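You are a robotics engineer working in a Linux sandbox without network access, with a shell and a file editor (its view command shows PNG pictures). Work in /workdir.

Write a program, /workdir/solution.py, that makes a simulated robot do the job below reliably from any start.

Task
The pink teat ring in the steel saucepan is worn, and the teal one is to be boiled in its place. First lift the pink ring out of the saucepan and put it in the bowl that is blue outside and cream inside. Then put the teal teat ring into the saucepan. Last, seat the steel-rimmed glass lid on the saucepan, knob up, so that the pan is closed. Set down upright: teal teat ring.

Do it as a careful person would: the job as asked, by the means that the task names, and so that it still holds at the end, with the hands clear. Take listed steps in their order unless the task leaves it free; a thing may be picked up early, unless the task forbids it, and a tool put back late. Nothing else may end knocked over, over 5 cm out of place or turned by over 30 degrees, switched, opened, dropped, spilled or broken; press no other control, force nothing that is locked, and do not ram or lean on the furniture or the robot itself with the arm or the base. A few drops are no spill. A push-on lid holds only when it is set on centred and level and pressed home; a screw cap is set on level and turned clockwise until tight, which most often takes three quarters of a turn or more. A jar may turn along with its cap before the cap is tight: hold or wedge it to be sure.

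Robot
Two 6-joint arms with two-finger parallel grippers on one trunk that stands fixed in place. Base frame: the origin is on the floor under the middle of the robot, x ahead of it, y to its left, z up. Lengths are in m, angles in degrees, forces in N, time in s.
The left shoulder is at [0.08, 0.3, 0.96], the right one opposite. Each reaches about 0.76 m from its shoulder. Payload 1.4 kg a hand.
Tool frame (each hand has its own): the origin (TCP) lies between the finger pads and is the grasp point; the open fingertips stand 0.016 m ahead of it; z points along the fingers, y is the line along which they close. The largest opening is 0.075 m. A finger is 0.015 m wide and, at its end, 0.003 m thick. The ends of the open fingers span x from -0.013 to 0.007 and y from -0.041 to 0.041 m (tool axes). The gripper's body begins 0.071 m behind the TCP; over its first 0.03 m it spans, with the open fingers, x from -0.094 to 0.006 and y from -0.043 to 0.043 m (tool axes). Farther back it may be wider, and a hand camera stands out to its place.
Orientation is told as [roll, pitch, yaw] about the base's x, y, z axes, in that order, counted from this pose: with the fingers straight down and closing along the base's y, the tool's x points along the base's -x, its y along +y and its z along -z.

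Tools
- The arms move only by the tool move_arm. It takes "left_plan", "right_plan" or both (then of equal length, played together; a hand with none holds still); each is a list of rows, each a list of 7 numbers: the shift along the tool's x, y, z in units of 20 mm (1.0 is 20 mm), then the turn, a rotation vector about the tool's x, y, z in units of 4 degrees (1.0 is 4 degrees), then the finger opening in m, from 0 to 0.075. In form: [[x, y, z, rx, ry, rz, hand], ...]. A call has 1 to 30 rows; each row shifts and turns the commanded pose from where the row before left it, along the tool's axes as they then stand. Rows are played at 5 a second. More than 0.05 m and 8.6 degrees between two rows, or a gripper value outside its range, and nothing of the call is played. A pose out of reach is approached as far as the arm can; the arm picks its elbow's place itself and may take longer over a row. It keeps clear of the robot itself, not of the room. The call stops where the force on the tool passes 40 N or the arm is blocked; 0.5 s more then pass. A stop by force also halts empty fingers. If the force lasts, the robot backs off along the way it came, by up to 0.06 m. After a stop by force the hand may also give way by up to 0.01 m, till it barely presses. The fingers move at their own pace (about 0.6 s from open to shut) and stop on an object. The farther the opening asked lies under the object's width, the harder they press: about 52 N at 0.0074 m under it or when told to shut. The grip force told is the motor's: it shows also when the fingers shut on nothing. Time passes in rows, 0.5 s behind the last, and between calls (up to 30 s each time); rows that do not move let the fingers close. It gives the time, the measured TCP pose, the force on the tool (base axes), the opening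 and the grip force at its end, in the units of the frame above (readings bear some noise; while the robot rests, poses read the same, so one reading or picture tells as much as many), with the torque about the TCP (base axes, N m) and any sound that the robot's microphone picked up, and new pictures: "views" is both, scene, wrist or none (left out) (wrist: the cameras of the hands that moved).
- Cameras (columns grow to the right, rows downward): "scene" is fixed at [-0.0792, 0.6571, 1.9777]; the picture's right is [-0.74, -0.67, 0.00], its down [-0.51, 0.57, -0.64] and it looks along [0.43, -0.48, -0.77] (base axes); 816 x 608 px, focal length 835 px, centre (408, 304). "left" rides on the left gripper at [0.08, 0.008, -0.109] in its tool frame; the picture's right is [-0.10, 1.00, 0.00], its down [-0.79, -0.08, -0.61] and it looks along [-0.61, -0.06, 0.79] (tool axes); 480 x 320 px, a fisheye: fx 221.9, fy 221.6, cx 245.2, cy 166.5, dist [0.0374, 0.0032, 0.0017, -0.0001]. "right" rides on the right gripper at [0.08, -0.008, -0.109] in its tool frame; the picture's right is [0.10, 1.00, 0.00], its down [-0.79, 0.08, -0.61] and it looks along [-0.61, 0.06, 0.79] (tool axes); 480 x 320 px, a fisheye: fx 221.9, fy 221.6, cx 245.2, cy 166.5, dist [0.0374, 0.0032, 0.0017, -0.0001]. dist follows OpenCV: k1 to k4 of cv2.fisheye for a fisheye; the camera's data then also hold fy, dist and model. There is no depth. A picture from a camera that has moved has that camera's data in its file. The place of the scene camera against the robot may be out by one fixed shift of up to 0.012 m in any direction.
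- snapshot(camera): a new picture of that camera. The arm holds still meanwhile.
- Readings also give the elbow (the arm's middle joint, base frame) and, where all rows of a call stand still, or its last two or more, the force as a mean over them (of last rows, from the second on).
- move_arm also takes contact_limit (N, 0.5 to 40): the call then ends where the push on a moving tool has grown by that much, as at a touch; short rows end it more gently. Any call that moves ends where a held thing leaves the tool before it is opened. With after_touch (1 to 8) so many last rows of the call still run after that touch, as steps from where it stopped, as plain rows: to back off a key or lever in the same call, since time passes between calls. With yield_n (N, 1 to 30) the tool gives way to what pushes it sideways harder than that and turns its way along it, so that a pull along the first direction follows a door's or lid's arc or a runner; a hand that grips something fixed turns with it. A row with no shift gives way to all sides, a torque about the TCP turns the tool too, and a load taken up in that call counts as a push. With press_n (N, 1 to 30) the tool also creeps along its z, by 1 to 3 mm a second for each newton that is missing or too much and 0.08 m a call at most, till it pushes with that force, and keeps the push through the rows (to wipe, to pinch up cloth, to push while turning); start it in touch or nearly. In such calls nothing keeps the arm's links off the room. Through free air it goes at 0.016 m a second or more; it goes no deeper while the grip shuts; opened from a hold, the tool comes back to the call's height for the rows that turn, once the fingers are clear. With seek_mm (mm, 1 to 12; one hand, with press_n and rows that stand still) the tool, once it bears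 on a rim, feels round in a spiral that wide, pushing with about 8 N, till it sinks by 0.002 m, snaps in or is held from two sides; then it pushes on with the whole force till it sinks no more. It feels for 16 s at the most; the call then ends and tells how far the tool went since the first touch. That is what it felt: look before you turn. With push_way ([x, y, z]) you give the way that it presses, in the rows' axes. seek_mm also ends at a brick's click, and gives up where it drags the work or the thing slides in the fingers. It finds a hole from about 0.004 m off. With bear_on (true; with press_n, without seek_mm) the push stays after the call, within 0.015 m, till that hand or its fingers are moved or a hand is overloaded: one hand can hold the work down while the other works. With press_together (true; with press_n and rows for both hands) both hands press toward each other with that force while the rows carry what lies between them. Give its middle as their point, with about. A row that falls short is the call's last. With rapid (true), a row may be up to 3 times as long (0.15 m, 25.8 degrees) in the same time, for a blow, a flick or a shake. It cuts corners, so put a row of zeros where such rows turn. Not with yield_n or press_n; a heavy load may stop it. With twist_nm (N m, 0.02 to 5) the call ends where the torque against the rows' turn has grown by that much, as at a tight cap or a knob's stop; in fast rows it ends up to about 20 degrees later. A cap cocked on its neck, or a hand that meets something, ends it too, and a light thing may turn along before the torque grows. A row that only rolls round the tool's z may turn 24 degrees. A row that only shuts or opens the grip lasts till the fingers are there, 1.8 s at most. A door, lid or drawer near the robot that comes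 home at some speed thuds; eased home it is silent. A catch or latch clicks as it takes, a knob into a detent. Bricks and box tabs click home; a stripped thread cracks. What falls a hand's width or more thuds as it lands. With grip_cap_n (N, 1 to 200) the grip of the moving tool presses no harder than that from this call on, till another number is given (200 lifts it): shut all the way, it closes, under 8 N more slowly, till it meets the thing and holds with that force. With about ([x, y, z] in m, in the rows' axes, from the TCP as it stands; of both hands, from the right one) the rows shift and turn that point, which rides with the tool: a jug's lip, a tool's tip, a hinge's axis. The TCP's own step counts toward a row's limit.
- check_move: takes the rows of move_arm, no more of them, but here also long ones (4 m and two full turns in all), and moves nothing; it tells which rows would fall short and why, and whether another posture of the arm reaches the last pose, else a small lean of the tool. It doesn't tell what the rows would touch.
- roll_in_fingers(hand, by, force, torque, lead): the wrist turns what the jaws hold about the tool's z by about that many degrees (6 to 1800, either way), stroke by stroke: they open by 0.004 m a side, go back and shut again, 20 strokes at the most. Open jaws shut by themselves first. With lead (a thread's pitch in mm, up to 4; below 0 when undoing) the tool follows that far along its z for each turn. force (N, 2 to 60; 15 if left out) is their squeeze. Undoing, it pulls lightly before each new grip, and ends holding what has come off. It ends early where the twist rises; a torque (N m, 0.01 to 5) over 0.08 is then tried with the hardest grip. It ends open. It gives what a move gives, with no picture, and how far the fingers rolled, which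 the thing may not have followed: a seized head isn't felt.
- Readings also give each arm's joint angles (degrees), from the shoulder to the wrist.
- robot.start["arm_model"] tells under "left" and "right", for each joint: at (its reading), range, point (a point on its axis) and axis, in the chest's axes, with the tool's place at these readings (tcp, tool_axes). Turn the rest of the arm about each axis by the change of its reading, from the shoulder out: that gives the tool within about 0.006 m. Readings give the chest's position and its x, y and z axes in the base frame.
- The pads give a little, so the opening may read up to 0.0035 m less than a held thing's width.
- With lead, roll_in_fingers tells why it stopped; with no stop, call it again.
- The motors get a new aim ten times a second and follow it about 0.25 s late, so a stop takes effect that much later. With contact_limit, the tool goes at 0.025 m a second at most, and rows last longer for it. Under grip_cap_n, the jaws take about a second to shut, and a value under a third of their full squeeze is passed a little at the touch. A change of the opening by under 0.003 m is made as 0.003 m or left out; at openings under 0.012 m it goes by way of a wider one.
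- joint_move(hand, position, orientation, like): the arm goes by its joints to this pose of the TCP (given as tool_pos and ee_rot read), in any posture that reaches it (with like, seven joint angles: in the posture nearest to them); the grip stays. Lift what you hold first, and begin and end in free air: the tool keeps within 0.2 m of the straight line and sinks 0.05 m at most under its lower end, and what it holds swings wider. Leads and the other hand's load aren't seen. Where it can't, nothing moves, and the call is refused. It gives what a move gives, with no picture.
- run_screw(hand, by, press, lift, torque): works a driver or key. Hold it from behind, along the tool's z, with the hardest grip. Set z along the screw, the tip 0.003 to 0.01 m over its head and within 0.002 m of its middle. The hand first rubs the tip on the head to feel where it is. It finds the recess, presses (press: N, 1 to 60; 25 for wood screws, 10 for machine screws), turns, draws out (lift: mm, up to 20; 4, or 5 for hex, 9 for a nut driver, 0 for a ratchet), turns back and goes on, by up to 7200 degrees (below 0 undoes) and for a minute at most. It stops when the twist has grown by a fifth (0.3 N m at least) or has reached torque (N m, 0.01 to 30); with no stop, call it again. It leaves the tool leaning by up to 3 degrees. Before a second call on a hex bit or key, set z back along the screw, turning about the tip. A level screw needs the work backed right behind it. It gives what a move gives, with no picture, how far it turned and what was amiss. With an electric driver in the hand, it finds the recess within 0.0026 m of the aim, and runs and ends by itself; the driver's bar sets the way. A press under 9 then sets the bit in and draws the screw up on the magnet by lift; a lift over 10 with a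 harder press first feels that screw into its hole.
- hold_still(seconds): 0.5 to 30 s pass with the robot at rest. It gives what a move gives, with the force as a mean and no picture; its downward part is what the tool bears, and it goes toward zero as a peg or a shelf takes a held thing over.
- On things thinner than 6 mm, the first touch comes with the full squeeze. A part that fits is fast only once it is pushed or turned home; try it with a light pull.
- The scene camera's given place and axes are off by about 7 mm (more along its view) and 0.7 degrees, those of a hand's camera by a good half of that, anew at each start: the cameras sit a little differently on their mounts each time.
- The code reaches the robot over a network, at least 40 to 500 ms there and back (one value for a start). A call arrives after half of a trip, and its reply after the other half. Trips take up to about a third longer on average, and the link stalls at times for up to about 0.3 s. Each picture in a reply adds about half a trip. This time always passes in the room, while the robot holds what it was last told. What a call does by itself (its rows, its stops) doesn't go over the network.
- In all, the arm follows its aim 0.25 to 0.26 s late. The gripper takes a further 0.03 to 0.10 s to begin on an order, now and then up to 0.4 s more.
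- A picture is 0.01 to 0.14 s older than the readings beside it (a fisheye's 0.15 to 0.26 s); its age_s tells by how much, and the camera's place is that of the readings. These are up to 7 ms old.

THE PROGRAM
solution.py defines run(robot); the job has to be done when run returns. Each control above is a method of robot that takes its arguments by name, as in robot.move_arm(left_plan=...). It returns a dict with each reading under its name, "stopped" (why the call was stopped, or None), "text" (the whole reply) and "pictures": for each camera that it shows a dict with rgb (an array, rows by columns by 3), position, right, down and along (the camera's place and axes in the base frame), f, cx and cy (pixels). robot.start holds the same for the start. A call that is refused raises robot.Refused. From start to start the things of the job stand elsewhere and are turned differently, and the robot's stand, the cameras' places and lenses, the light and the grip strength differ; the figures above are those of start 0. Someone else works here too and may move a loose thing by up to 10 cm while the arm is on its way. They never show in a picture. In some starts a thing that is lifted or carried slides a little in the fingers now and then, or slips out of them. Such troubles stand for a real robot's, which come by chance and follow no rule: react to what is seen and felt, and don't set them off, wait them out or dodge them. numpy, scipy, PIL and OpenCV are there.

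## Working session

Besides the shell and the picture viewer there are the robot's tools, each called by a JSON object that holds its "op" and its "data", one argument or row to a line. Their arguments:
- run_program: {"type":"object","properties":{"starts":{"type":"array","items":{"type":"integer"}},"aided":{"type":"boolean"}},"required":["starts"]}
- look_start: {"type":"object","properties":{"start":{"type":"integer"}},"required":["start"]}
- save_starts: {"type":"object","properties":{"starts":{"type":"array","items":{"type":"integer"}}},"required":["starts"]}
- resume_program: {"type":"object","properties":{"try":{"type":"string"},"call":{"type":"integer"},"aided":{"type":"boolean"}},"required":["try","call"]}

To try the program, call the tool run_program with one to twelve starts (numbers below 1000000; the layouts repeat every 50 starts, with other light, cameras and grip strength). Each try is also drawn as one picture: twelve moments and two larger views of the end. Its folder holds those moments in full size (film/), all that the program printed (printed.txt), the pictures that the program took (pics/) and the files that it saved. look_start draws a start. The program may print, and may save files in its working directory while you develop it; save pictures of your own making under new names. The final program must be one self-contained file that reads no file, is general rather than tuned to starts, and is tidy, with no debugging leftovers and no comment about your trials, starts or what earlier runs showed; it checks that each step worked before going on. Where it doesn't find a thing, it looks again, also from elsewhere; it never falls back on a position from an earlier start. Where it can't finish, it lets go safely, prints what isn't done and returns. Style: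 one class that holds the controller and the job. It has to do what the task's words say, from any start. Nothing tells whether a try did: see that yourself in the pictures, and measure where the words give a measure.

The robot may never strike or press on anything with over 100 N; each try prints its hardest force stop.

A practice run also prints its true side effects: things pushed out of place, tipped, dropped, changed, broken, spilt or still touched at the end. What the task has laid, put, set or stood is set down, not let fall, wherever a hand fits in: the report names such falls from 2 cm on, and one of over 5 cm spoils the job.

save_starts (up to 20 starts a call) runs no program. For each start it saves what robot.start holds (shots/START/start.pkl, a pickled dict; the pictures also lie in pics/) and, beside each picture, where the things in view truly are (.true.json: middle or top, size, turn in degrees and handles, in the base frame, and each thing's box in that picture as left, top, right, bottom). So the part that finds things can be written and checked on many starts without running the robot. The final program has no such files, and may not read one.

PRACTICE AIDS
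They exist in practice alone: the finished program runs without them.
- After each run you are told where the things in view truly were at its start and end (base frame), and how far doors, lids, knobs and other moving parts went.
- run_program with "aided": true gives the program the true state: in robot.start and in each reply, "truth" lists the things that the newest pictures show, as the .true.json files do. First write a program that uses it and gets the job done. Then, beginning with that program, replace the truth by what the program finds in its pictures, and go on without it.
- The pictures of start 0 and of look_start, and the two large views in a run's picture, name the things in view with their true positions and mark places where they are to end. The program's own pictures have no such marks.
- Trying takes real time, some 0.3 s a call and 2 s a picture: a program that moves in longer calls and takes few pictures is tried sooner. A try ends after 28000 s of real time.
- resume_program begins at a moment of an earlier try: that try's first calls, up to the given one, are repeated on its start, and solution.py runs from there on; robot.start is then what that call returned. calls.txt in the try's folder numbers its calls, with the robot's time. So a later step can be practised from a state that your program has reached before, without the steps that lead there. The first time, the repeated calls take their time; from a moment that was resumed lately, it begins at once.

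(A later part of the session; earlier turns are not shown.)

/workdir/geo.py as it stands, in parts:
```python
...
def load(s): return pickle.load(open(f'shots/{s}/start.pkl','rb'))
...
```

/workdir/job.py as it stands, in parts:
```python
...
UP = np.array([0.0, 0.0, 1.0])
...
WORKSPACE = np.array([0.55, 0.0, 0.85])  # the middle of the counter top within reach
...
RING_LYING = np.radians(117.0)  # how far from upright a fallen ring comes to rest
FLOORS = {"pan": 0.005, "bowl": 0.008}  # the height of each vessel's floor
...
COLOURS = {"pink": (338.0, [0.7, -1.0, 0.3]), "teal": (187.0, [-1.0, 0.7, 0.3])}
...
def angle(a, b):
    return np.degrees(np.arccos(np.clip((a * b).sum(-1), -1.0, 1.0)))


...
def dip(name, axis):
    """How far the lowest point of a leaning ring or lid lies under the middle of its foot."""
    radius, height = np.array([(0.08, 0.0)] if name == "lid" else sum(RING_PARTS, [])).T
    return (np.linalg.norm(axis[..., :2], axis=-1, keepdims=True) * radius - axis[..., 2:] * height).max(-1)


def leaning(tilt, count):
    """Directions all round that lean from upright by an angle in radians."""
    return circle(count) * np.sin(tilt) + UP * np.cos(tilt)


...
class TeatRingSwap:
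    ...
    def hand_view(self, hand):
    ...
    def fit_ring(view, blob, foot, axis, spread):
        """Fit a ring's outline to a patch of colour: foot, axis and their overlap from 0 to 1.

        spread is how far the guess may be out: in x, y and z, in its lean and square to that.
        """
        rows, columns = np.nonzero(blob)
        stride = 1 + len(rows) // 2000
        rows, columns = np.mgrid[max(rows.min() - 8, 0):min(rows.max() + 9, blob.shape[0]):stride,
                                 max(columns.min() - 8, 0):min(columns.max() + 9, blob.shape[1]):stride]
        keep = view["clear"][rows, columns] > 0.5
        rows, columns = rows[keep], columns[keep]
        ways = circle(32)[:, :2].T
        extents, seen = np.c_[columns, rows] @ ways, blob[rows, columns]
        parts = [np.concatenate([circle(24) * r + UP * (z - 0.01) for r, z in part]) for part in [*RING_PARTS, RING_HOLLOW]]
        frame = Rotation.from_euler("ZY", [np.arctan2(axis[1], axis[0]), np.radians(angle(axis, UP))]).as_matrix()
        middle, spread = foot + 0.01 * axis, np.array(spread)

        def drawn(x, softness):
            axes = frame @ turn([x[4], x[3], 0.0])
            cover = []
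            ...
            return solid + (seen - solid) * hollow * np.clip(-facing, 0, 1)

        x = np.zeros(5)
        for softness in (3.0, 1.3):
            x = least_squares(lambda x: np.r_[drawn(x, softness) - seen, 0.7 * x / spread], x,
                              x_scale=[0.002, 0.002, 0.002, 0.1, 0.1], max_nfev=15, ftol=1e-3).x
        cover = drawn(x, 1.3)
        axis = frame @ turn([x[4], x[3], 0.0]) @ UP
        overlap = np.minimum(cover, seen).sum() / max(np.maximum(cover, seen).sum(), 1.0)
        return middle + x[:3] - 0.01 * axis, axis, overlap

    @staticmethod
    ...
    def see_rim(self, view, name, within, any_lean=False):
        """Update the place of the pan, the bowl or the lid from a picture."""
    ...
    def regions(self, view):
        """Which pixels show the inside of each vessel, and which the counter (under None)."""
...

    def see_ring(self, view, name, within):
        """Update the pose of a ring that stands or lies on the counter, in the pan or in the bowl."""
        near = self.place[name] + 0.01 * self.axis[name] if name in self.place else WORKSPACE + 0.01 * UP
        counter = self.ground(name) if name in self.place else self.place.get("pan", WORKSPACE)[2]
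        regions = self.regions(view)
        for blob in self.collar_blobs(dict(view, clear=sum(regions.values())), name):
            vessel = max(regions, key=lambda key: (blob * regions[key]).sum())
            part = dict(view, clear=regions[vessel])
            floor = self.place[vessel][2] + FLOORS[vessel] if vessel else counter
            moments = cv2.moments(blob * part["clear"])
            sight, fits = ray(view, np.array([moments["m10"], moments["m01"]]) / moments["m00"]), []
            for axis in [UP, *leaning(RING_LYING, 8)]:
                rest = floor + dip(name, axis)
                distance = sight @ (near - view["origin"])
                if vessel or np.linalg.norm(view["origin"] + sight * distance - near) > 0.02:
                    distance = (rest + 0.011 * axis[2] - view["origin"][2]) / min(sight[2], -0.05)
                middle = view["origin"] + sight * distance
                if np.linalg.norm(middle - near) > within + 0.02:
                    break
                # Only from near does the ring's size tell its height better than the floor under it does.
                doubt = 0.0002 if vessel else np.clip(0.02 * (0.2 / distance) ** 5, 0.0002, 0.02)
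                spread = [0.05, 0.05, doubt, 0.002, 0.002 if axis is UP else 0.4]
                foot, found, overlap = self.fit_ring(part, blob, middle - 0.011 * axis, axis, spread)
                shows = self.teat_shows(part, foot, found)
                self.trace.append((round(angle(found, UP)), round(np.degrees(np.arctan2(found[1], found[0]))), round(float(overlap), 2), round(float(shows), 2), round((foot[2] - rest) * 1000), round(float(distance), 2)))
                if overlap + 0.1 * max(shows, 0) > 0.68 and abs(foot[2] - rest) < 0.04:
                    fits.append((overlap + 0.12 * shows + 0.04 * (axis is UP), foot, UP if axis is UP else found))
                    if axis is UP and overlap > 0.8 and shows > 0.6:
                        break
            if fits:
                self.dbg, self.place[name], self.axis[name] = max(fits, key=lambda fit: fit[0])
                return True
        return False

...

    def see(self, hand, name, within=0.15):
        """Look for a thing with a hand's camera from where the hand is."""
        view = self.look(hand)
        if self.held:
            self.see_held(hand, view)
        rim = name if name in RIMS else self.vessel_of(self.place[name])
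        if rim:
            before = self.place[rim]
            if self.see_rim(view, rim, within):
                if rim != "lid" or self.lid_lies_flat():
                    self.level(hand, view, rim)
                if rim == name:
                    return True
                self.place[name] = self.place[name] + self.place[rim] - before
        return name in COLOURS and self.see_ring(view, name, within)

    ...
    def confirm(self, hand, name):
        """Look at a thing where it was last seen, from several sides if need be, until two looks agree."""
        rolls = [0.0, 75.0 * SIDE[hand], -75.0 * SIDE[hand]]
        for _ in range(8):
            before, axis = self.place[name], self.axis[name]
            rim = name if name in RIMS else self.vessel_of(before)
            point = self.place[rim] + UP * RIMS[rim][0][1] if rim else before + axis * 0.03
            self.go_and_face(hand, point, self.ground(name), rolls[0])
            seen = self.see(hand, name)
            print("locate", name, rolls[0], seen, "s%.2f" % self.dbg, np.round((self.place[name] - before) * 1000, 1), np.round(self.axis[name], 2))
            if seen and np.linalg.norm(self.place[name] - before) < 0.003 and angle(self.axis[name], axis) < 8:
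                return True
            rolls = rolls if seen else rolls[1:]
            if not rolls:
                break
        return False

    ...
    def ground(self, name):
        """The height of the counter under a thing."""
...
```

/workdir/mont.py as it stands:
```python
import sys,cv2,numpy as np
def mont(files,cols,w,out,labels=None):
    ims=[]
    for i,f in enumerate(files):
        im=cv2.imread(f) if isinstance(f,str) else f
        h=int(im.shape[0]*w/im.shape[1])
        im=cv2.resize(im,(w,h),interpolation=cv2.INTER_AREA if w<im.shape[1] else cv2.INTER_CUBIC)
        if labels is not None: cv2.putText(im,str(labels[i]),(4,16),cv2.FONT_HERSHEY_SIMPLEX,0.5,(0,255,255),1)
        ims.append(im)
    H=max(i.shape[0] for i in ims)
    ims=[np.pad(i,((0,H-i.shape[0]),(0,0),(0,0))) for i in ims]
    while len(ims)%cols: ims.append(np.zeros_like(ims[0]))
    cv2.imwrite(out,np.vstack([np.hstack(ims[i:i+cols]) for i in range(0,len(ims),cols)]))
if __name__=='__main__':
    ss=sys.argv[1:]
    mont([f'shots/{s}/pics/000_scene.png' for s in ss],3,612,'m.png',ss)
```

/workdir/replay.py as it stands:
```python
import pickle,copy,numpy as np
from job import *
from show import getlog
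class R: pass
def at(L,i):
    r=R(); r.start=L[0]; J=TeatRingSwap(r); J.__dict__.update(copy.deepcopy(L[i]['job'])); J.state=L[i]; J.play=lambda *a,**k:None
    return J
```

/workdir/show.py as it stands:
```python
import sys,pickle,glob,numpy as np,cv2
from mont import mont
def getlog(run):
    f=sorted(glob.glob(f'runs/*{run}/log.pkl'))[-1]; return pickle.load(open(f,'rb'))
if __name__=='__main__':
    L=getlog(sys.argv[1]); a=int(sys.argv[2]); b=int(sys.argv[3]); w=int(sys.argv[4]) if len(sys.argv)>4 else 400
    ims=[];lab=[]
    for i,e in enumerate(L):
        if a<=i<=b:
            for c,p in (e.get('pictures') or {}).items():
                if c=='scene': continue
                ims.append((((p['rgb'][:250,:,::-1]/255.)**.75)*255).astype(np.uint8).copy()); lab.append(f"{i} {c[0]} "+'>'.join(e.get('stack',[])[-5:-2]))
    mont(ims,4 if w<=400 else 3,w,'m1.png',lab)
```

View /workdir/m1.png

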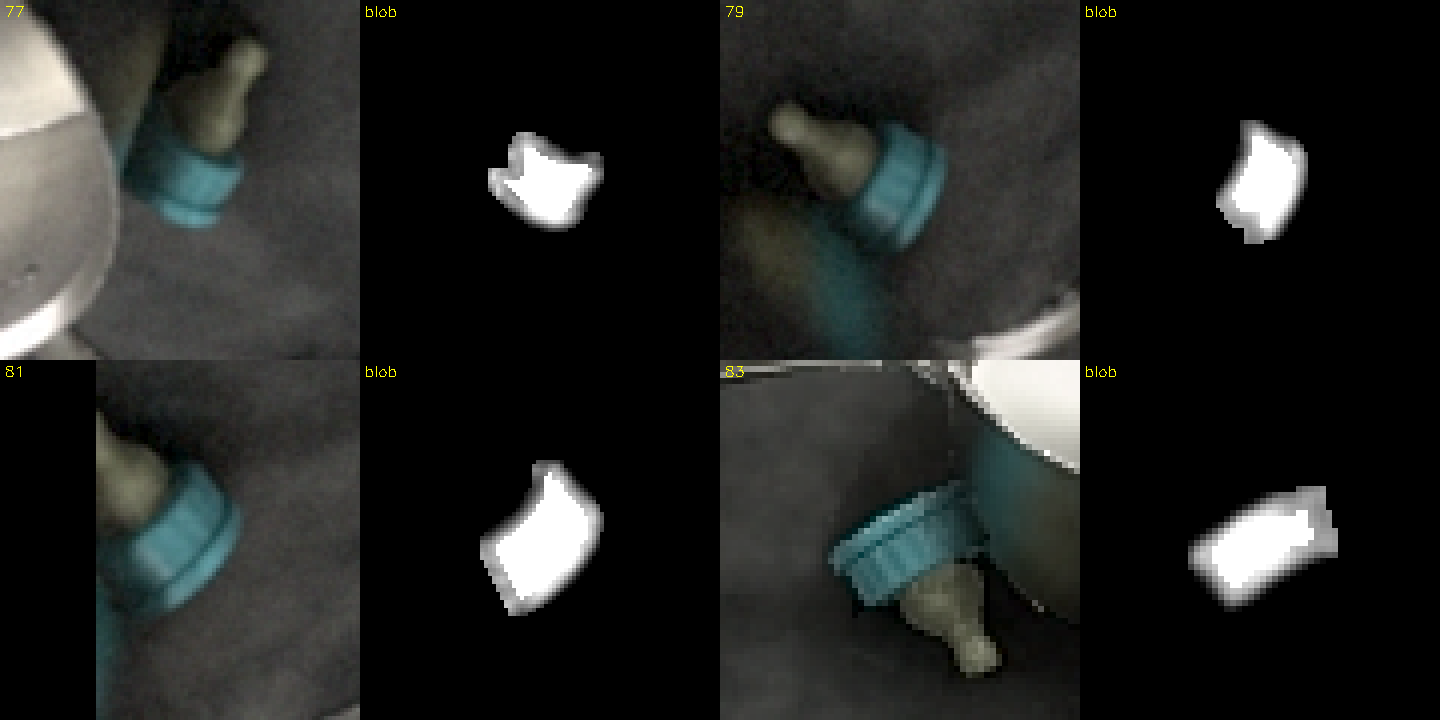

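```bash
cd /workdir && cat > t_c.py <<'EOF'
from replay import *
import time,glob,sys,io,contextlib
runs=sorted(glob.glob('runs/016_*'))+sorted(glob.glob('runs/015_*'))
runs=runs[int(sys.argv[1])::2]
for d in runs:
    L=pickle.load(open(d+'/log.pkl','rb'))
    outl=[]
    for i,e in enumerate(L[:-1]):
        if i==0 or 'see' not in e['stack'] or not e.get('pictures'): continue
        hand=[c for c in e['pictures']][0]
        a,b=e['job'],L[i+1]['job']
        if a['held']: continue
        names=[n for n in COLOURS if n in a['place'] and n in b['place'] and np.linalg.norm(a['place'][n]-b['place'][n])>1e-6 and ('transfer' in e['stack'])]
        names=[n for n in names if (n=='pink')==(hand=='right')]
        if not names: continue
        n=names[0]
        J=at(L,i); J.trace=[]
        for k in COLOURS: J.axis[k]=UP
        t=time.time(); r=J.see(hand,n)
        dd=(J.place[n]-b['place'][n])*1000
        bad=(not r) or angle(J.axis[n],UP)>1 or np.linalg.norm(dd)>3
        outl.append(f"{i}{n[0]}:{J.dbg:.2f}/{len(J.trace)}")
        if bad: print(d,i,n,r,e['stack'][-4],np.round(dd,1),np.round(J.axis[n],2),J.trace[:9])
    print(d[5:],' '.join(outl))
EOF
(python t_c.py 0 > o0.txt &  python t_c.py 1 > o1.txt; wait); cat o0.txt o1.txt | cut -c1-420
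```

```text
runs/016_start202 23 pink True approach [-12.8   9.7  26.7] [ 0.63  0.63 -0.45] [(0, 137, 0.67, 0.99, 0, 0.26), (117, 11, 0.97, 0.0, 0, 0.24), (117, 45, 1.0, 0.0, 0, 0.24), (117, 80, 0.97, 0.0, 0, 0.24), (106, 78, 0.88, 0.0, -2, 0.24), (117, -180, 0.0, -0.81, 0, 0.24), (117, -140, 0.0, 0.52, 0, 0.24), (117, -91, 0.0, 1.0, 0, 0.24), (105, 13, 0.9, 0.0, -2, 0.24)]
runs/016_start202 25 pink False approach [-0. -0.  0.] [0. 0. 1.] []
runs/016_start202 27 pink False approach [-0. -0. -0.] [0. 0. 1.] []
runs/016_start202 57 teal True confirm [ 3.9 -0.3 -3.6] [0. 0. 1.] [(0, -46, 0.87, 1.0, -7, 0.34)]
runs/016_start202 58 teal True confirm [ 4.7 -0.3 -4.4] [0. 0. 1.] [(0, -26, 0.87, 1.0, -6, 0.35)]
016_start202 19p:1.05/1 20p:1.05/1 23p:1.00/9 25p:0.96/0 27p:0.67/0 46p:0.98/1 47p:1.00/1 57t:1.03/1 58t:1.03/1 61t:1.06/1 63t:1.06/1 65t:1.08/1 85t:1.00/1 86t:1.02/1
runs/016_start205 23 pink False approach [-0. -0.  0.] [0. 0. 1.] []
runs/016_start205 25 pink True approach [59.8 37.3 26.2] [ 0.87  0.27 -0.41] [(0, 93, 0.45, -1.0, 0, 0.31), (112, 39, 0.68, 0.0, -1, 0.28), (114, 17, 0.72, 0.0, 0, 0.28), (109, 43, 0.71, 0.0, -1, 0.28), (117, 137, 0.45, -1.0, 0, 0.28), (109, 134, 0.54, -0.33, -1, 0.28), (116, -151, 0.45, 0.0, 0, 0.28), (112, -53, 0.58, 0.0, -1, 0.28), (117, -55, 0.58, 0.0, 0, 0.28)]
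runs/016_start205 58 teal True confirm [10.3 -0.8 -9.1] [0. 0. 1.] [(0, 56, 0.88, 1.0, -2, 0.35)]
runs/016_start205 59 teal True confirm [ 6.1 -0.4 -5.4] [0. 0. 1.] [(0, 55, 0.9, 1.0, -5, 0.35)]
016_start205 19p:0.99/1 20p:0.99/1 23p:1.04/0 25p:0.72/9 47p:1.07/1 48p:1.07/1 58t:1.04/1 59t:1.06/1 62t:1.09/1 64t:1.10/1 66t:1.11/1 84t:0.87/9 85t:0.88/9
runs/016_start208 57 teal True confirm [ 8.1 -2.4 -6.7] [0. 0. 1.] [(0, 28, 0.88, 1.0, -8, 0.37)]
runs/016_start208 58 teal True confirm [ 7.5 -2.2 -6.1] [0. 0. 1.] [(0, 14, 0.88, 1.0, -6, 0.37)]
runs/016_start208 67 teal True confirm [ 12.3  -1.9 -11.3] [0. 0. 1.] [(0, 68, 0.86, 1.0, -4, 0.35)]
runs/016_start208 68 teal True confirm [ 5.6 -0.8 -5.1] [0. 0. 1.] [(0, 92, 0.89, 1.0, -5, 0.34)]
016_start208 19p:1.07/1 20p:1.07/1 23p:1.07/1 25p:1.08/1 27p:1.10/1 46p:1.05/1 47p:1.05/1 57t:1.04/1 58t:1.04/1 61t:1.09/1 63t:1.12/1 67t:1.02/1 68t:1.05/1 71t:1.05/1 73t:1.04/1 75t:0.95/9 94t:0.87/9
runs/016_start211 56 teal True confirm [-6.2  0.2  6.2] [0. 0. 1.] [(0, 110, 0.89, 1.0, -2, 0.33)]
runs/016_start211 57 teal True confirm [ 4.7 -0.2 -4.7] [0. 0. 1.] [(0, 104, 0.9, 1.0, -5, 0.35)]
016_start211 19p:1.04/1 20p:1.06/1 23p:1.00/1 25p:1.04/1 27p:1.05/1 45p:1.05/1 46p:1.04/1 56t:1.05/1 57t:1.06/1 60t:1.07/1 62t:1.10/1 64t:1.10/1 83t:0.97/1 84t:0.98/1
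runs/016_start213 27 pink True approach [-11.3  10.3  26.7] [ 0.63  0.63 -0.45] [(0, 111, 0.68, 1.0, 0, 0.26), (117, 5, 0.98, 0.0, 0, 0.24), (117, 45, 1.0, 0.0, 0, 0.24), (117, 78, 0.97, 0.0, 0, 0.24), (102, 69, 0.9, 0.0, -2, 0.24), (117, -179, 0.0, -0.81, 0, 0.24), (117, -132, 0.0, -0.87, 0, 0.24), (115, -67, 0.1, 0.0, 0, 0.24), (109, 2, 0.92, 0.0, -1, 0.24)]
runs/016_start213 29 pink False approach [-0. -0.  0.] [0. 0. 1.] []
runs/016_start213 31 pink False approach [-0.  0. -0.] [0. 0. 1.] []
runs/016_start213 61 teal True confirm [-37.6   4.4  27.5] [0. 0. 1.] [(0, -59, 0.76, 1.0, -2, 0.37), (117, 6, 0.6, 0.0, -3, 0.35), (111, 2, 0.66, 0.0, -1, 0.35), (115, 64, 0.65, -0.95, -2, 0.35), (116, 148, 0.55, -0.92, -4, 0.35), (117, 179, 0.56, -0.83, -4, 0.35), (117, -146, 0.52, -0.91, -4, 0.35), (116, -70, 0.65, -0.86, -2, 0.35), (113, -12, 0.67, 0.0, -1, 0.35)]
runs/016_start213 63 teal True confirm [ 7.3 -0.8 -5.3] [0. 0. 1.] [(0, -53, 0.9, 1.0, -5, 0.38)]
016_start213 23p:1.06/1 24p:1.05/1 27p:1.00/9 29p:1.01/0 31p:0.70/0 50p:1.04/1 51p:1.03/1 61t:0.92/9 63t:1.06/1 66t:1.10/1 68t:0.99/1 70t:0.95/9 89t:0.98/1
runs/016_start218 23 pink False approach [-0. -0.  0.] [0. 0. 1.] []
runs/016_start218 25 pink False approach [ 0.  0. -0.] [0. 0. 1.] []
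runs/016_start218 58 teal True confirm [ 3.6 -0.4 -4.9] [0. 0. 1.] [(0, 72, 0.9, 1.0, -4, 0.31)]
runs/016_start218 59 teal True confirm [ 2.4 -0.3 -3.2] [0. 0. 1.] [(0, 60, 0.9, 1.0, -3, 0.31)]
016_start218 19p:0.98/1 20p:0.99/1 23p:1.02/0 25p:0.95/0 47p:1.07/1 48p:1.07/1 58t:1.06/1 59t:1.06/1 62t:1.08/1 64t:1.09/1 66t:1.09/1 84t:1.01/1 85t:1.00/1
runs/015_start0 23 pink False approach [ 0.  0. -0.] [0. 0. 1.] []
runs/015_start0 25 pink False approach [-0. -0.  0.] [0. 0. 1.] []
runs/015_start0 57 teal True confirm [-12.3   1.6   9.2] [0. 0. 1.] [(0, -48, 0.88, 1.0, -9, 0.38)]
runs/015_start0 59 teal True confirm [ 8.3 -1.  -6.1] [0. 0. 1.] [(0, -55, 0.89, 1.0, -5, 0.37)]
runs/016_start203 23 pink True approach [-10.5  11.4  26.7] [ 0.66  0.6  -0.45] [(0, -174, 0.73, 1.0, 0, 0.26), (114, 29, 0.95, 0.0, 0, 0.24), (117, 42, 0.97, 0.0, 0, 0.24), (112, 54, 0.95, 0.0, -1, 0.24), (114, 106, 0.44, 0.0, 0, 0.24), (114, 151, 0.56, 0.0, 0, 0.24), (117, -137, 0.0, 1.0, 0, 0.24), (114, -62, 0.3, 0.0, -1, 0.24), (115, -21, 0.54, 0.0, 0, 0.24)]
runs/016_start203 25 pink False approach [-0. -0.  0.] [0. 0. 1.] []
runs/016_start203 27 pink False approach [-0.  0. -0.] [0. 0. 1.] []
runs/016_start203 57 teal True confirm [-4.5  0.7  4.3] [0. 0. 1.] [(0, 55, 0.9, 1.0, -10, 0.35)]
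runs/016_start203 58 teal True confirm [ 5.8 -1.  -5.4] [0. 0. 1.] [(0, 54, 0.9, 1.0, -6, 0.37)]
016_start203 19p:1.08/1 20p:1.08/1 23p:0.97/9 25p:1.00/0 27p:0.91/0 46p:1.08/1 47p:1.08/1 57t:1.06/1 58t:1.06/1 61t:1.09/1 63t:1.10/1 65t:1.10/1 84t:0.99/1
runs/016_start207 23 pink True approach [-9.7  9.3 26.6] [ 0.75  0.49 -0.45] [(0, 163, 0.65, -0.77, 0, 0.25), (114, 29, 0.86, 0.0, 0, 0.23), (117, 33, 0.87, 0.0, 0, 0.23), (107, 38, 0.81, 0.0, -1, 0.23), (116, 150, 0.63, 0.0, 0, 0.23), (114, 153, 0.61, 0.0, 0, 0.23), (94, -54, 0.32, 0.0, -4, 0.23), (116, -73, 0.63, 0.0, 0, 0.23), (115, -71, 0.61, 0.0, 0, 0.23)]
runs/016_start207 25 pink True approach [-11.7   9.9  26.7] [ 0.63  0.63 -0.45] [(0, 98, 0.75, 1.0, 0, 0.23), (117, 1, 1.0, 0.0, 0, 0.21), (117, 45, 1.0, 0.0, 0, 0.21), (117, 82, 0.98, 0.0, 0, 0.21), (105, 77, 0.94, 0.0, -2, 0.21), (117, -179, 0.0, -0.99, 0, 0.21), (117, -130, 0.0, -1.0, 0, 0.21), (116, -72, 0.0, -0.21, 0, 0.21), (112, -7, 0.95, 0.0, -1, 0.21)]
runs/016_start207 27 pink True approach [65.4 55.4 26.8] [ 0.74  0.5  -0.45] [(0, 119, 0.47, -1.0, 0, 0.29), (114, 29, 0.72, 0.0, 0, 0.26), (117, 34, 0.73, 0.0, 0, 0.26), (108, 40, 0.72, 0.0, -1, 0.26), (102, 69, 0.69, 0.0, -2, 0.26), (105, -122, 0.62, 0.6, -2, 0.26), (114, -107, 0.66, 0.15, 0, 0.26), (117, -100, 0.67, -0.05, 0, 0.26), (109, 3, 0.71, 0.0, -1, 0.26)]
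runs/016_start207 58 teal True confirm [ 6.7 -1.2 -5.5] [0. 0. 1.] [(0, 71, 0.89, 1.0, -6, 0.36)]
016_start207 19p:1.07/1 20p:1.07/1 23p:0.87/9 25p:1.00/9 27p:0.73/9 46p:1.07/1 47p:1.07/1 57t:1.06/1 58t:1.05/1 61t:0.95/9 63t:0.91/9 65t:0.89/9 84t:0.87/9 85t:0.88/9
runs/016_start209 23 pink True approach [-11.4  10.7  26.7] [ 0.63  0.63 -0.45] [(0, 121, 0.8, 1.0, 0, 0.24), (116, 20, 0.97, 0.0, 0, 0.23), (117, 45, 0.99, 0.0, 0, 0.23), (115, 69, 0.98, 0.0, 0, 0.23), (100, 65, 0.9, 0.0, -3, 0.23), (114, 152, 0.64, 0.0, 0, 0.23), (117, -138, 0.0, 0.91, 0, 0.23), (116, -70, 0.59, 0.0, 0, 0.23), (116, -29, 0.72, -0.53, 0, 0.23)]
runs/016_start209 25 pink False approach [ 0. -0.  0.] [0. 0. 1.] []
runs/016_start209 27 pink False approach [-0. -0.  0.] [0. 0. 1.] []
runs/016_start209 57 teal True confirm [ 7.4 -0.6 -6. ] [0. 0. 1.] [(0, 57, 0.89, 1.0, -6, 0.37)]
runs/016_start209 85 teal False confirm [-0.  0. -0.] [0. 0. 1.] []
runs/016_start209 87 teal True confirm [104.9  24.6  21.2] [-0.39  0.81 -0.43] [(0, -135, 0.47, -0.96, -6, 0.3), (115, 25, 0.57, 0.0, 0, 0.29), (104, 106, 0.82, -0.18, -3, 0.29), (115, 114, 0.87, 0.0, 0, 0.29), (116, 116, 0.87, 0.0, -1, 0.29), (116, 167, 0.61, 0.0, -1, 0.29), (117, -124, 0.8, 0.0, 0, 0.29), (114, -121, 0.81, 0.0, -1, 0.29), (115, -71, 0.67, 0.0, -2, 0.29)]
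runs/016_start209 90 teal True confirm [127.3  42.7  22.9] [ 0.89  0.1  -0.45] [(0, 0, 0.45, -1.0, 0, 0.31), (117, 6, 0.76, 0.0, 1, 0.3), (113, 12, 0.72, 0.0, 1, 0.3), (116, 73, 0.59, -0.33, 0, 0.3), (107, 82, 0.63, -0.67, -2, 0.3), (115, 157, 0.7, 0.0, 0, 0.3), (112, -99, 0.6, 0.0, -1, 0.3), (117, -99, 0.46, 0.0, 0, 0.3), (111, -3, 0.68, 0.0, 1, 0.3)]
016_start209 19p:1.08/1 20p:1.08/1 23p:0.99/9 25p:0.98/0 27p:0.73/0 45p:1.03/1 46p:1.03/1 56t:1.07/1 57t:1.05/1 60t:1.08/1 62t:1.06/1 64t:1.00/1 85t:1.09/0 87t:0.87/9 90t:0.76/9
runs/016_start212 59 teal True confirm [ 5.4 -1.7 -5.3] [0. 0. 1.] [(0, 57, 0.9, 1.0, -6, 0.36)]
016_start212 22p:1.08/1 25p:1.05/1 27p:1.08/1 29p:1.11/1 48p:1.05/1 58t:1.07/1 59t:1.06/1 62t:1.09/1 64t:1.10/1 66t:1.11/1 84t:0.92/9
runs/016_start216 57 teal True confirm [-13.    3.4  12.5] [0. 0. 1.] [(0, 32, 0.86, 1.0, -4, 0.33)]
runs/016_start216 58 teal True confirm [ 4.5 -1.2 -4.3] [0. 0. 1.] [(0, 39, 0.9, 1.0, -6, 0.36)]
016_start216 19p:1.08/1 20p:1.08/1 23p:1.04/1 25p:1.06/1 27p:1.08/1 46p:1.06/1 47p:1.06/1 57t:1.02/1 58t:1.06/1 61t:1.08/1 63t:1.10/1 65t:1.11/1 83t:0.87/9 84t:0.88/9
runs/016_start25 58 teal True confirm [-4.2  1.4  3.8] [0. 0. 1.] [(0, -1, 0.9, 1.0, -1, 0.35)]
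runs/016_start25 59 teal True confirm [ 6.2 -2.1 -5.6] [0. 0. 1.] [(0, 34, 0.9, 1.0, -6, 0.36)]
runs/016_start25 68 teal True confirm [ 3.1 -0.7 -2.5] [0. 0. 1.] [(0, 15, 0.89, 1.0, -6, 0.36)]
runs/016_start25 69 teal True confirm [ 6.5 -1.5 -5.2] [0. 0. 1.] [(0, 26, 0.88, 1.0, -6, 0.37)]
016_start25 22p:1.06/1 25p:1.07/1 27p:1.06/1 29p:1.03/9 47p:1.02/1 48p:1.02/1 58t:1.06/1 59t:1.06/1 62t:1.09/1 64t:1.07/1 68t:1.05/1 69t:1.04/1 72t:1.10/1 74t:0.96/9 76t:0.91/9 94t:0.89/9
runs/015_start15 59 teal True confirm [-2.3  0.6  3.1] [0. 0. 1.] [(0, 51, 0.89, 1.0, -2, 0.31)]
runs/015_start15 60 teal True confirm [ 2.8 -0.8 -3.8] [0. 0. 1.] [(0, 44, 0.88, 1.0, -5, 0.33)]
015_start15 23p:1.08/1 26p:1.08/1 28p:1.09/1 30p:1.09/1 48p:1.06/1 49p:1.06/1 59t:1.05/1 60t:1.04/1 63t:1.06/1 65t:1.06/1 67t:1.06/1 85t:0.87/9 86t:0.88/9
runs/015_start19 25 pink True approach [-11.5   9.7  26.7] [ 0.65  0.61 -0.45] [(0, 111, 0.77, 1.0, 0, 0.23), (115, 21, 0.98, 0.0, 0, 0.21), (117, 44, 0.99, 0.0, 0, 0.21), (113, 58, 0.98, 0.0, -1, 0.21), (117, 125, 0.78, 0.0, 0, 0.21), (115, 158, 0.64, 0.0, 0, 0.21), (117, -144, 0.0, 1.0, 0, 0.21), (116, -75, 0.59, 0.0, 0, 0.21), (115, -24, 0.57, 0.0, 0, 0.21)]
runs/015_start19 27 pink False approach [-0.  0.  0.] [0. 0. 1.] []
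runs/015_start19 58 teal True confirm [-9.1  0.2  7.5] [0. 0. 1.] [(0, 85, 0.87, 1.0, -3, 0.33)]
runs/015_start19 59 teal True confirm [ 5.8 -0.1 -4.8] [0. 0. 1.] [(0, 88, 0.89, 1.0, -6, 0.35)]
015_start19 19p:1.07/1 20p:1.07/1 23p:0.96/1 25p:0.99/9 27p:0.93/0 45p:1.06/1 46p:1.06/1 58t:1.03/1 59t:1.05/1 62t:1.05/1 64t:0.99/1 66t:0.98/1 86t:0.96/1 87t:0.96/9
runs/015_start40 23 pink False approach [-0. -0.  0.] [0. 0. 1.] []
runs/015_start40 25 pink False approach [0. 0. 0.] [0. 0. 1.] []
runs/015_start40 60 teal True confirm [ 15.  -0. -14.] [0. 0. 1.] [(0, 68, 0.85, 1.0, -9, 0.36)]
runs/015_start40 61 teal True confirm [ 5.8 -0.  -5.5] [0. 0. 1.] [(0, 51, 0.9, 1.0, -5, 0.34)]
runs/015_start40 67 teal True confirm [ 9.1 -0.2 -6.1] [0. 0. 1.] [(0, 68, 0.9, 1.0, -5, 0.35)]
015_start40 19p:0.97/1 20p:0.98/1 23p:0.98/0 25p:0.87/0 49p:1.04/1 50p:1.05/1 60t:1.01/1 61t:1.06/1 64t:1.08/1 67t:1.06/1 70t:1.09/1 72t:1.05/1 74t:0.85/9 92t:0.97/1 93t:0.98/1Traceback (most recent call last):
  File "/workdir/t_c.py", line 22, in <module>
    outl.append(f"{i}{n[0]}:{J.dbg:.2f}/{len(J.trace)}")
                             ^^^^^
AttributeError: 'TeatRingSwap' object has no attribute 'dbg'
```

```bash
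cd /workdir && python - <<'EOF'
s=open('job.py').read()
s=s.replace('''    def see_ring(self, view, name, within):
        """Update the pose of a ring that stands or lies on the counter, in the pan or in the bowl."""
        near = self.place[name] + 0.01 * self.axis[name] if name in self.place else WORKSPACE + 0.01 * UP
        counter = self.ground(name) if name in self.place else self.place.get("pan", WORKSPACE)[2]
''','''    def see_ring(self, view, name, within, any_lean=True):
        """Update the pose of a ring that stands or lies on the counter, in the pan or in the bowl."""
        near = self.place[name] + 0.01 * self.axis[name] if name in self.place else WORKSPACE + 0.01 * UP
        axes = [UP, *leaning(RING_LYING, 8)] if any_lean else [self.axis[name]]
''')
s=s.replace('''            floor = self.place[vessel][2] + FLOORS[vessel] if vessel else counter
''','''            floor = self.place.get(vessel or "pan", WORKSPACE)[2] + FLOORS.get(vessel, 0.0)
''')
s=s.replace('''            for axis in [UP, *leaning(RING_LYING, 8)]:
                rest = floor + dip(name, axis)
''','''            for axis in axes:
                rest, upright = floor + dip(name, axis), angle(axis, UP) < 1
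''')
s=s.replace('''0.002 if axis is UP else 0.4]''','''0.002 if upright else 0.4]''')
s=s.replace('''                    fits.append((overlap + 0.12 * shows + 0.04 * (axis is UP), foot, UP if axis is UP else found))
                    if axis is UP and overlap > 0.8 and shows > 0.6:
''','''                    fits.append((overlap + 0.18 * shows + 0.04 * upright, foot, UP if upright else found))
                    if upright and overlap > 0.8 and shows > 0.6:
''')
s=s.replace('''        keep = view["clear"][rows, columns] > 0.5
        rows, columns = rows[keep], columns[keep]
''','''        keep = view["clear"][rows, columns] > 0.5
        rows, columns = rows[keep], columns[keep]
''')
s=s.replace('''        overlap = np.minimum(cover, seen).sum() / max(np.maximum(cover, seen).sum(), 1.0)
        return middle + x[:3] - 0.01 * axis, axis, overlap
''','''        # A sliver fits any pose, so the overlap counts against a fair part of the collar's whole size.
        whole = 0.0009 * (view["focal"][0] / np.linalg.norm(middle + x[:3] - view["origin"]) / stride) ** 2
        overlap = np.minimum(cover, seen).sum() / max(np.maximum(cover, seen).sum(), 0.5 * whole)
        return middle + x[:3] - 0.01 * axis, axis, overlap
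''')
s=s.replace('''    def see(self, hand, name, within=0.15):
''','''    def see(self, hand, name, any_lean=False):
''')
s=s.replace("if self.see_rim(view, rim, within):","if self.see_rim(view, rim, 0.15):")
s=s.replace("return name in COLOURS and self.see_ring(view, name, within)","return name in COLOURS and self.see_ring(view, name, 0.15, any_lean)")
s=s.replace('''            seen = self.see(hand, name)
            print("locate"''','''            seen = self.see(hand, name, any_lean=True)
            print("locate"''')
open('job.py','w').write(s)
t=open('t_c.py').read()
t=t.replace("r=J.see(hand,n)","J.dbg=0; r=J.see(hand,n,'confirm' in e['stack'])").replace("np.linalg.norm(dd)>3","np.linalg.norm(dd)>(3 if 'approach' in e['stack'] or n=='pink' else 20)").replace("runs=sorted(glob.glob('runs/016_*'))+sorted(glob.glob('runs/015_*'))","runs=sorted(glob.glob('runs/016_*'))+sorted(glob.glob('runs/015_*'))").replace("    print(d[5:],' '.join(outl))","")
open('t_c.py','w').write(t)
EOF
(python t_c.py 0 > o0.txt &  python t_c.py 1 > o1.txt; wait); cat o0.txt o1.txt | cut -c1-250
```

```text
runs/016_start202 23 pink False approach [ 0.  0. -0.] [0. 0. 1.] [(0, 137, 0.08, 0.99, 0, 0.26), (0, 74, 0.06, 0.99, 0, 0.26)]
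runs/016_start202 25 pink False approach [-0. -0.  0.] [0. 0. 1.] []
runs/016_start202 27 pink False approach [-0. -0. -0.] [0. 0. 1.] []
runs/016_start205 23 pink False approach [-0. -0.  0.] [0. 0. 1.] []
runs/016_start205 25 pink False approach [ 0.  0. -0.] [0. 0. 1.] [(0, 93, 0.45, -1.0, 0, 0.31)]
runs/016_start213 27 pink False approach [ 0. -0. -0.] [0. 0. 1.] [(0, 111, 0.08, 1.0, 0, 0.26)]
runs/016_start213 29 pink False approach [-0. -0.  0.] [0. 0. 1.] []
runs/016_start213 31 pink False approach [-0.  0. -0.] [0. 0. 1.] []
runs/016_start218 23 pink False approach [-0. -0.  0.] [0. 0. 1.] []
runs/016_start218 25 pink False approach [ 0.  0. -0.] [0. 0. 1.] []
runs/015_start0 23 pink False approach [ 0.  0. -0.] [0. 0. 1.] []
runs/015_start0 25 pink False approach [-0. -0.  0.] [0. 0. 1.] []
runs/015_start0 64 teal False approach [ 0.2 -0.2  0.1] [0. 0. 1.] []
runs/015_start0 66 teal False approach [ 1.5  0.6 -0.5] [0. 0. 1.] []
runs/015_start17 25 pink False approach [ 1.7  1.1 -0. ] [0. 0. 1.] [(0, 74, 0.12, 1.0, 0, 0.23), (0, 94, 0.1, 1.0, 0, 0.23)]
runs/015_start17 27 pink False approach [-0.  0.  0.] [0. 0. 1.] [(0, 7, 0.52, -0.99, 0, 0.31)]
runs/015_start25 24 pink False confirm [-3.8 -3.4  0.8] [0. 0. 1.] []
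runs/015_start25 26 pink False confirm [ 25.8 -15.    7. ] [0. 0. 1.] []
runs/015_start25 28 pink False confirm [  2.6  14.8 -60.6] [0. 0. 1.] []
runs/015_start25 30 pink False confirm [-23.9 -24.1  11.2] [0. 0. 1.] []
runs/015_start25 32 pink False confirm [ 31.4 -13.6   6. ] [0. 0. 1.] []
runs/015_start25 34 pink False confirm [-11.3  40.9  -9.3] [0. 0. 1.] []
runs/015_start25 42 pink False confirm [ 0.1 -6.   1.5] [0. 0. 1.] [(0, 7, 0.9, 0.94, 61, 0.31), (116, 13, 0.78, 0.0, 46, 0.31), (117, 40, 0.79, 0.0, 46, 0.31), (115, 65, 0.75, 0.0, 46, 0.31), (106, 79, 0.68, -0.6, 47, 0.31), (115, -156, 0.65, -0.96,
runs/015_start25 43 pink False confirm [ 0.3  0.1 -0.3] [0. 0. 1.] [(0, 13, 0.89, 0.98, 60, 0.32), (116, 13, 0.78, 0.0, 45, 0.32), (117, 40, 0.8, 0.0, 45, 0.32), (115, 65, 0.75, 0.0, 45, 0.32), (106, 79, 0.68, -0.43, 45, 0.32), (115, -156, 0.64, -0.9
runs/015_start25 46 pink False approach [-1.9  3.6  0.2] [0. 0. 1.] [(0, 19, 0.91, 1.0, 63, 0.26)]
runs/015_start25 48 pink False approach [-2.5  0.1  1.6] [0. 0. 1.] [(0, 157, 0.92, 0.98, 62, 0.22)]
runs/015_start25 50 pink False approach [-5.2 -0.6  2.9] [0. 0. 1.] [(0, 169, 0.77, 0.53, 59, 0.19)]
runs/015_start25 57 pink True confirm [-0.3 -0.8  3.3] [ 0.68  0.57 -0.45] [(0, 22, 0.85, 0.88, 54, 0.32), (116, 18, 0.76, 0.0, 39, 0.32), (117, 40, 0.76, 0.0, 40, 0.32), (114, 62, 0.73, 0.0, 39, 0.32), (106, 80, 0.64, -0.56, 39, 0.32), (115, -156, 0
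runs/015_start25 58 pink False confirm [ 1.1  0.8 -1.5] [0. 0. 1.] [(0, 10, 0.88, 0.82, 60, 0.31), (116, 19, 0.77, 0.0, 45, 0.31), (117, 39, 0.78, 0.0, 45, 0.31), (114, 63, 0.74, 0.0, 44, 0.31), (107, 80, 0.66, -0.62, 45, 0.31), (115, -156, 0.65, -0.
runs/015_start25 61 pink False approach [-5.7  1.4  5. ] [0. 0. 1.] [(0, 19, 0.89, 1.0, 59, 0.26)]
runs/015_start25 63 pink False approach [-9.4 -0.8  6.4] [0. 0. 1.] [(0, 163, 0.7, 0.96, 53, 0.22)]
runs/015_start25 65 pink False approach [ 12.7   5.6 -11.3] [0. 0. 1.] [(0, -102, 0.93, 0.65, 64, 0.19)]
runs/015_start25 84 pink True confirm [ 45.2   0.3 -62.5] [0. 0. 1.] [(0, 11, 0.65, 1.0, 0, 0.38), (117, -8, 0.68, 0.0, 0, 0.36), (116, 30, 0.67, 0.0, 0, 0.36), (109, 42, 0.62, -0.33, -1, 0.36), (117, 127, 0.54, -0.7, 0, 0.36), (117, -177, 0.61, -1.0
runs/015_start25 86 pink True confirm [ 41.9  -2.3 -66.5] [0. 0. 1.] [(0, -2, 0.63, 1.0, 0, 0.37), (117, 8, 0.66, 0.0, 0, 0.36), (115, 22, 0.65, 0.0, 0, 0.36), (109, 41, 0.59, -0.67, -1, 0.36), (117, 143, 0.54, -0.85, 0, 0.36), (117, -179, 0.6, -0.96
runs/015_start25 89 pink True approach [ 42.4   2.4 -65.7] [0. 0. 1.] [(0, -6, 0.6, 1.0, 0, 0.33)]
runs/015_start25 91 pink False approach [-0.   1.2  0. ] [0. 0. 1.] [(0, 1, 0.57, 1.0, 0, 0.29)]
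runs/015_start25 93 pink False approach [-0.5  0.3  0.1] [0. 0. 1.] [(0, 3, 0.56, 1.0, 0, 0.26)]
runs/015_start25 112 pink True confirm [ 29.5  -0.7 -47.9] [0. 0. 1.] [(0, -2, 0.69, 1.0, 0, 0.35), (117, 12, 0.69, 0.0, 0, 0.34), (116, 28, 0.68, 0.0, 0, 0.34), (110, 46, 0.61, -0.46, -1, 0.34), (117, 135, 0.58, -0.89, 0, 0.34), (117, 178, 0.61, -1.
runs/015_start25 115 pink True approach [ 41.9  -0.4 -66.6] [0. 0. 1.] [(0, 10, 0.59, 1.0, 0, 0.34)]
runs/015_start25 117 pink False approach [-1.   0.8  0. ] [0. 0. 1.] [(0, -1, 0.58, 1.0, 0, 0.3)]
runs/015_start25 119 pink False approach [0.2 0.8 0. ] [0. 0. 1.] [(0, -1, 0.56, 1.0, 0, 0.26)]
runs/015_start25 138 pink True confirm [ 40.1   2.3 -23.1] [0. 0. 1.] [(0, 9, 0.79, 1.0, 0, 0.33), (117, -1, 0.76, 0.0, 0, 0.31), (116, 28, 0.75, 0.0, 0, 0.31), (111, 50, 0.67, -0.51, -1, 0.31), (115, 161, 0.6, -1.0, 0, 0.31), (117, -178, 0.62, -1.0,
runs/015_start25 139 pink True confirm [ 37.8   1.4 -65.1] [0. 0. 1.] [(0, 5, 0.62, 1.0, 0, 0.37), (117, -11, 0.64, 0.0, 0, 0.35), (116, 32, 0.63, 0.0, 0, 0.35), (111, 50, 0.58, -0.67, -1, 0.35), (117, 139, 0.55, -0.77, 0, 0.35), (117, -178, 0.58, -1
runs/015_start25 142 pink True approach [ 41.6   3.5 -65.1] [0. 0. 1.] [(0, 4, 0.59, 1.0, 0, 0.34)]
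runs/015_start25 144 pink False approach [-0.8  1.   0. ] [0. 0. 1.] [(0, 0, 0.57, 1.0, 0, 0.29)]
runs/015_start25 146 pink False approach [-0.6  0.6  0. ] [0. 0. 1.] [(0, 5, 0.57, 1.0, 0, 0.26)]
runs/015_start25 165 pink True confirm [ 30.2   0.8 -48.3] [0. 0. 1.] [(0, 15, 0.7, 1.0, 0, 0.35), (117, -11, 0.7, 0.0, 0, 0.34), (116, 31, 0.69, 0.0, 0, 0.34), (111, 50, 0.62, -0.67, -1, 0.34), (117, 139, 0.57, -0.86, 0, 0.34), (117, -178, 0.61, -0.
runs/015_start25 168 pink True approach [ 40.4  -0.2 -66.5] [0. 0. 1.] [(0, 5, 0.58, 1.0, 0, 0.34)]
runs/015_start25 170 pink False approach [-0.5  0.3  0.1] [0. 0. 1.] [(0, -2, 0.58, 1.0, 0, 0.29)]
runs/015_start25 172 pink False approach [-0.9  0.4  0. ] [0. 0. 1.] [(0, -1, 0.56, 1.0, 0, 0.26)]
runs/015_start25 191 pink True confirm [ 29.5  -1.4 -47.1] [0. 0. 1.] [(0, 12, 0.7, 1.0, 0, 0.35), (117, 10, 0.69, 0.0, 0, 0.33), (116, 27, 0.68, 0.0, 0, 0.33), (110, 46, 0.61, -0.46, -1, 0.33), (117, 137, 0.57, -0.9, 0, 0.33), (117, 179, 0.62, -1.0,
runs/016_start203 23 pink False approach [1.4 1.5 0. ] [0. 0. 1.] [(0, -174, 0.18, 1.0, 0, 0.26), (0, -33, 0.17, 1.0, 0, 0.26)]
runs/016_start203 25 pink False approach [-0. -0.  0.] [0. 0. 1.] []
runs/016_start203 27 pink False approach [-0.  0. -0.] [0. 0. 1.] []
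runs/016_start207 23 pink False approach [ 0.  0. -0.] [0. 0. 1.] [(0, 163, 0.23, -0.77, 0, 0.25), (0, -134, 0.22, 1.0, 0, 0.25)]
runs/016_start207 25 pink False approach [1.1 0.9 0. ] [0. 0. 1.] [(0, 98, 0.09, 1.0, 0, 0.23), (0, 45, 0.0, -0.79, 0, 0.23)]
runs/016_start207 27 pink False approach [0. 0. 0.] [0. 0. 1.] [(0, 119, 0.47, -1.0, 0, 0.29)]
runs/016_start209 23 pink False approach [ 1.4  1.5 -0. ] [0. 0. 1.] [(0, 121, 0.17, 1.0, 0, 0.24), (0, -13, 0.14, 1.0, 0, 0.24)]
runs/016_start209 25 pink False approach [ 0. -0.  0.] [0. 0. 1.] []
runs/016_start209 27 pink False approach [-0. -0.  0.] [0. 0. 1.] []
runs/016_start209 85 teal False confirm [-0.  0. -0.] [0. 0. 1.] []
runs/016_start209 87 teal False confirm [0. 0. 0.] [0. 0. 1.] [(0, -135, 0.47, -0.96, -6, 0.3), (115, 25, 0.56, 0.0, 0, 0.29), (104, 106, 0.58, -0.18, -3, 0.29), (115, 114, 0.6, 0.0, 0, 0.29), (116, 116, 0.6, 0.0, -1, 0.29), (116, 167, 0.49, 0.0, -1,
runs/016_start209 90 teal False confirm [-0.1  0.  -0. ] [0. 0. 1.] [(0, 0, 0.06, -1.0, 0, 0.31), (117, 6, 0.09, 0.0, 1, 0.3), (113, 12, 0.09, 0.0, 1, 0.3), (116, 73, 0.06, -0.33, 0, 0.3), (107, 82, 0.06, -0.67, -2, 0.3), (115, 157, 0.07, 0.0, 0, 0.3
runs/015_start19 25 pink False approach [ 0.6  0.8 -0. ] [0. 0. 1.] [(0, 111, 0.22, 1.0, 0, 0.23), (0, -64, 0.2, 1.0, 0, 0.23)]
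runs/015_start19 27 pink False approach [-0.  0.  0.] [0. 0. 1.] []
runs/015_start40 23 pink False approach [-0. -0.  0.] [0. 0. 1.] []
runs/015_start40 25 pink False approach [0. 0. 0.] [0. 0. 1.] []
runs/015_start40 60 teal True confirm [ 15.  -0. -14.] [0. 0. 1.] [(0, 68, 0.85, 1.0, -16, 0.36)]
runs/015_start40 92 teal False confirm [ 8.  -5.4  0. ] [0. 0. 1.] [(0, -142, 0.21, 1.0, 0, 0.26), (116, -19, 0.22, 0.0, 0, 0.25), (103, -19, 0.23, 0.0, -2, 0.25), (116, 77, 0.12, 0.0, 0, 0.25), (117, 136, 0.0, 0.0, 0, 0.25), (113, -148, 0.12, 0.0, -
runs/015_start40 93 teal False confirm [ 0.2 -0.1  0. ] [0. 0. 1.] [(0, -120, 0.21, 1.0, 0, 0.26), (116, -16, 0.22, 0.0, 0, 0.25), (103, -18, 0.22, 0.0, -2, 0.25), (116, 77, 0.12, 0.0, 0, 0.25), (117, 136, 0.0, -0.24, 0, 0.25), (111, -141, 0.12, 0.0,
```

```bash
cd /workdir && cat > t_d.py <<'EOF'
from replay import *
from mont import mont
L=getlog('015_start0')
ims=[];lab=[]
for i in (62,64,66):
    J=at(L,i); v=J.hand_view('left'); R=J.regions(v)
    rgb=L[i]['pictures']['left']['rgb']
    im=(((rgb[...,::-1]/255.)**.75)*255).astype(np.uint8).copy()
    im[R[None]<.5]//=2
    print(J.place)
    ims.append(im); lab.append(str(i))
mont(ims,3,480,'m1.png',lab)
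EOF
python t_d.py
```

```text
{'pan': array([0.54804569, 0.07485955, 0.85527989]), 'bowl': array([ 0.50997059, -0.21756857,  0.84704619]), 'lid': array([0.62047399, 0.31634681, 0.85244676]), 'pink': array([ 0.50563605, -0.21772225,  0.85503377]), 'teal': array([0.79751071, 0.21351963, 0.85802463])}
{'pan': array([0.54804569, 0.07485955, 0.85527989]), 'bowl': array([ 0.50997059, -0.21756857,  0.84704619]), 'lid': array([0.62047399, 0.31634681, 0.85244676]), 'pink': array([ 0.50563605, -0.21772225,  0.85503377]), 'teal': array([0.79509449, 0.21548623, 0.86171348])}
{'pan': array([0.54804569, 0.07485955, 0.85527989]), 'bowl': array([ 0.50997059, -0.21756857,  0.84704619]), 'lid': array([0.62047399, 0.31634681, 0.85244676]), 'pink': array([ 0.50563605, -0.21772225,  0.85503377]), 'teal': array([0.79488362, 0.21573371, 0.86159554])}
```

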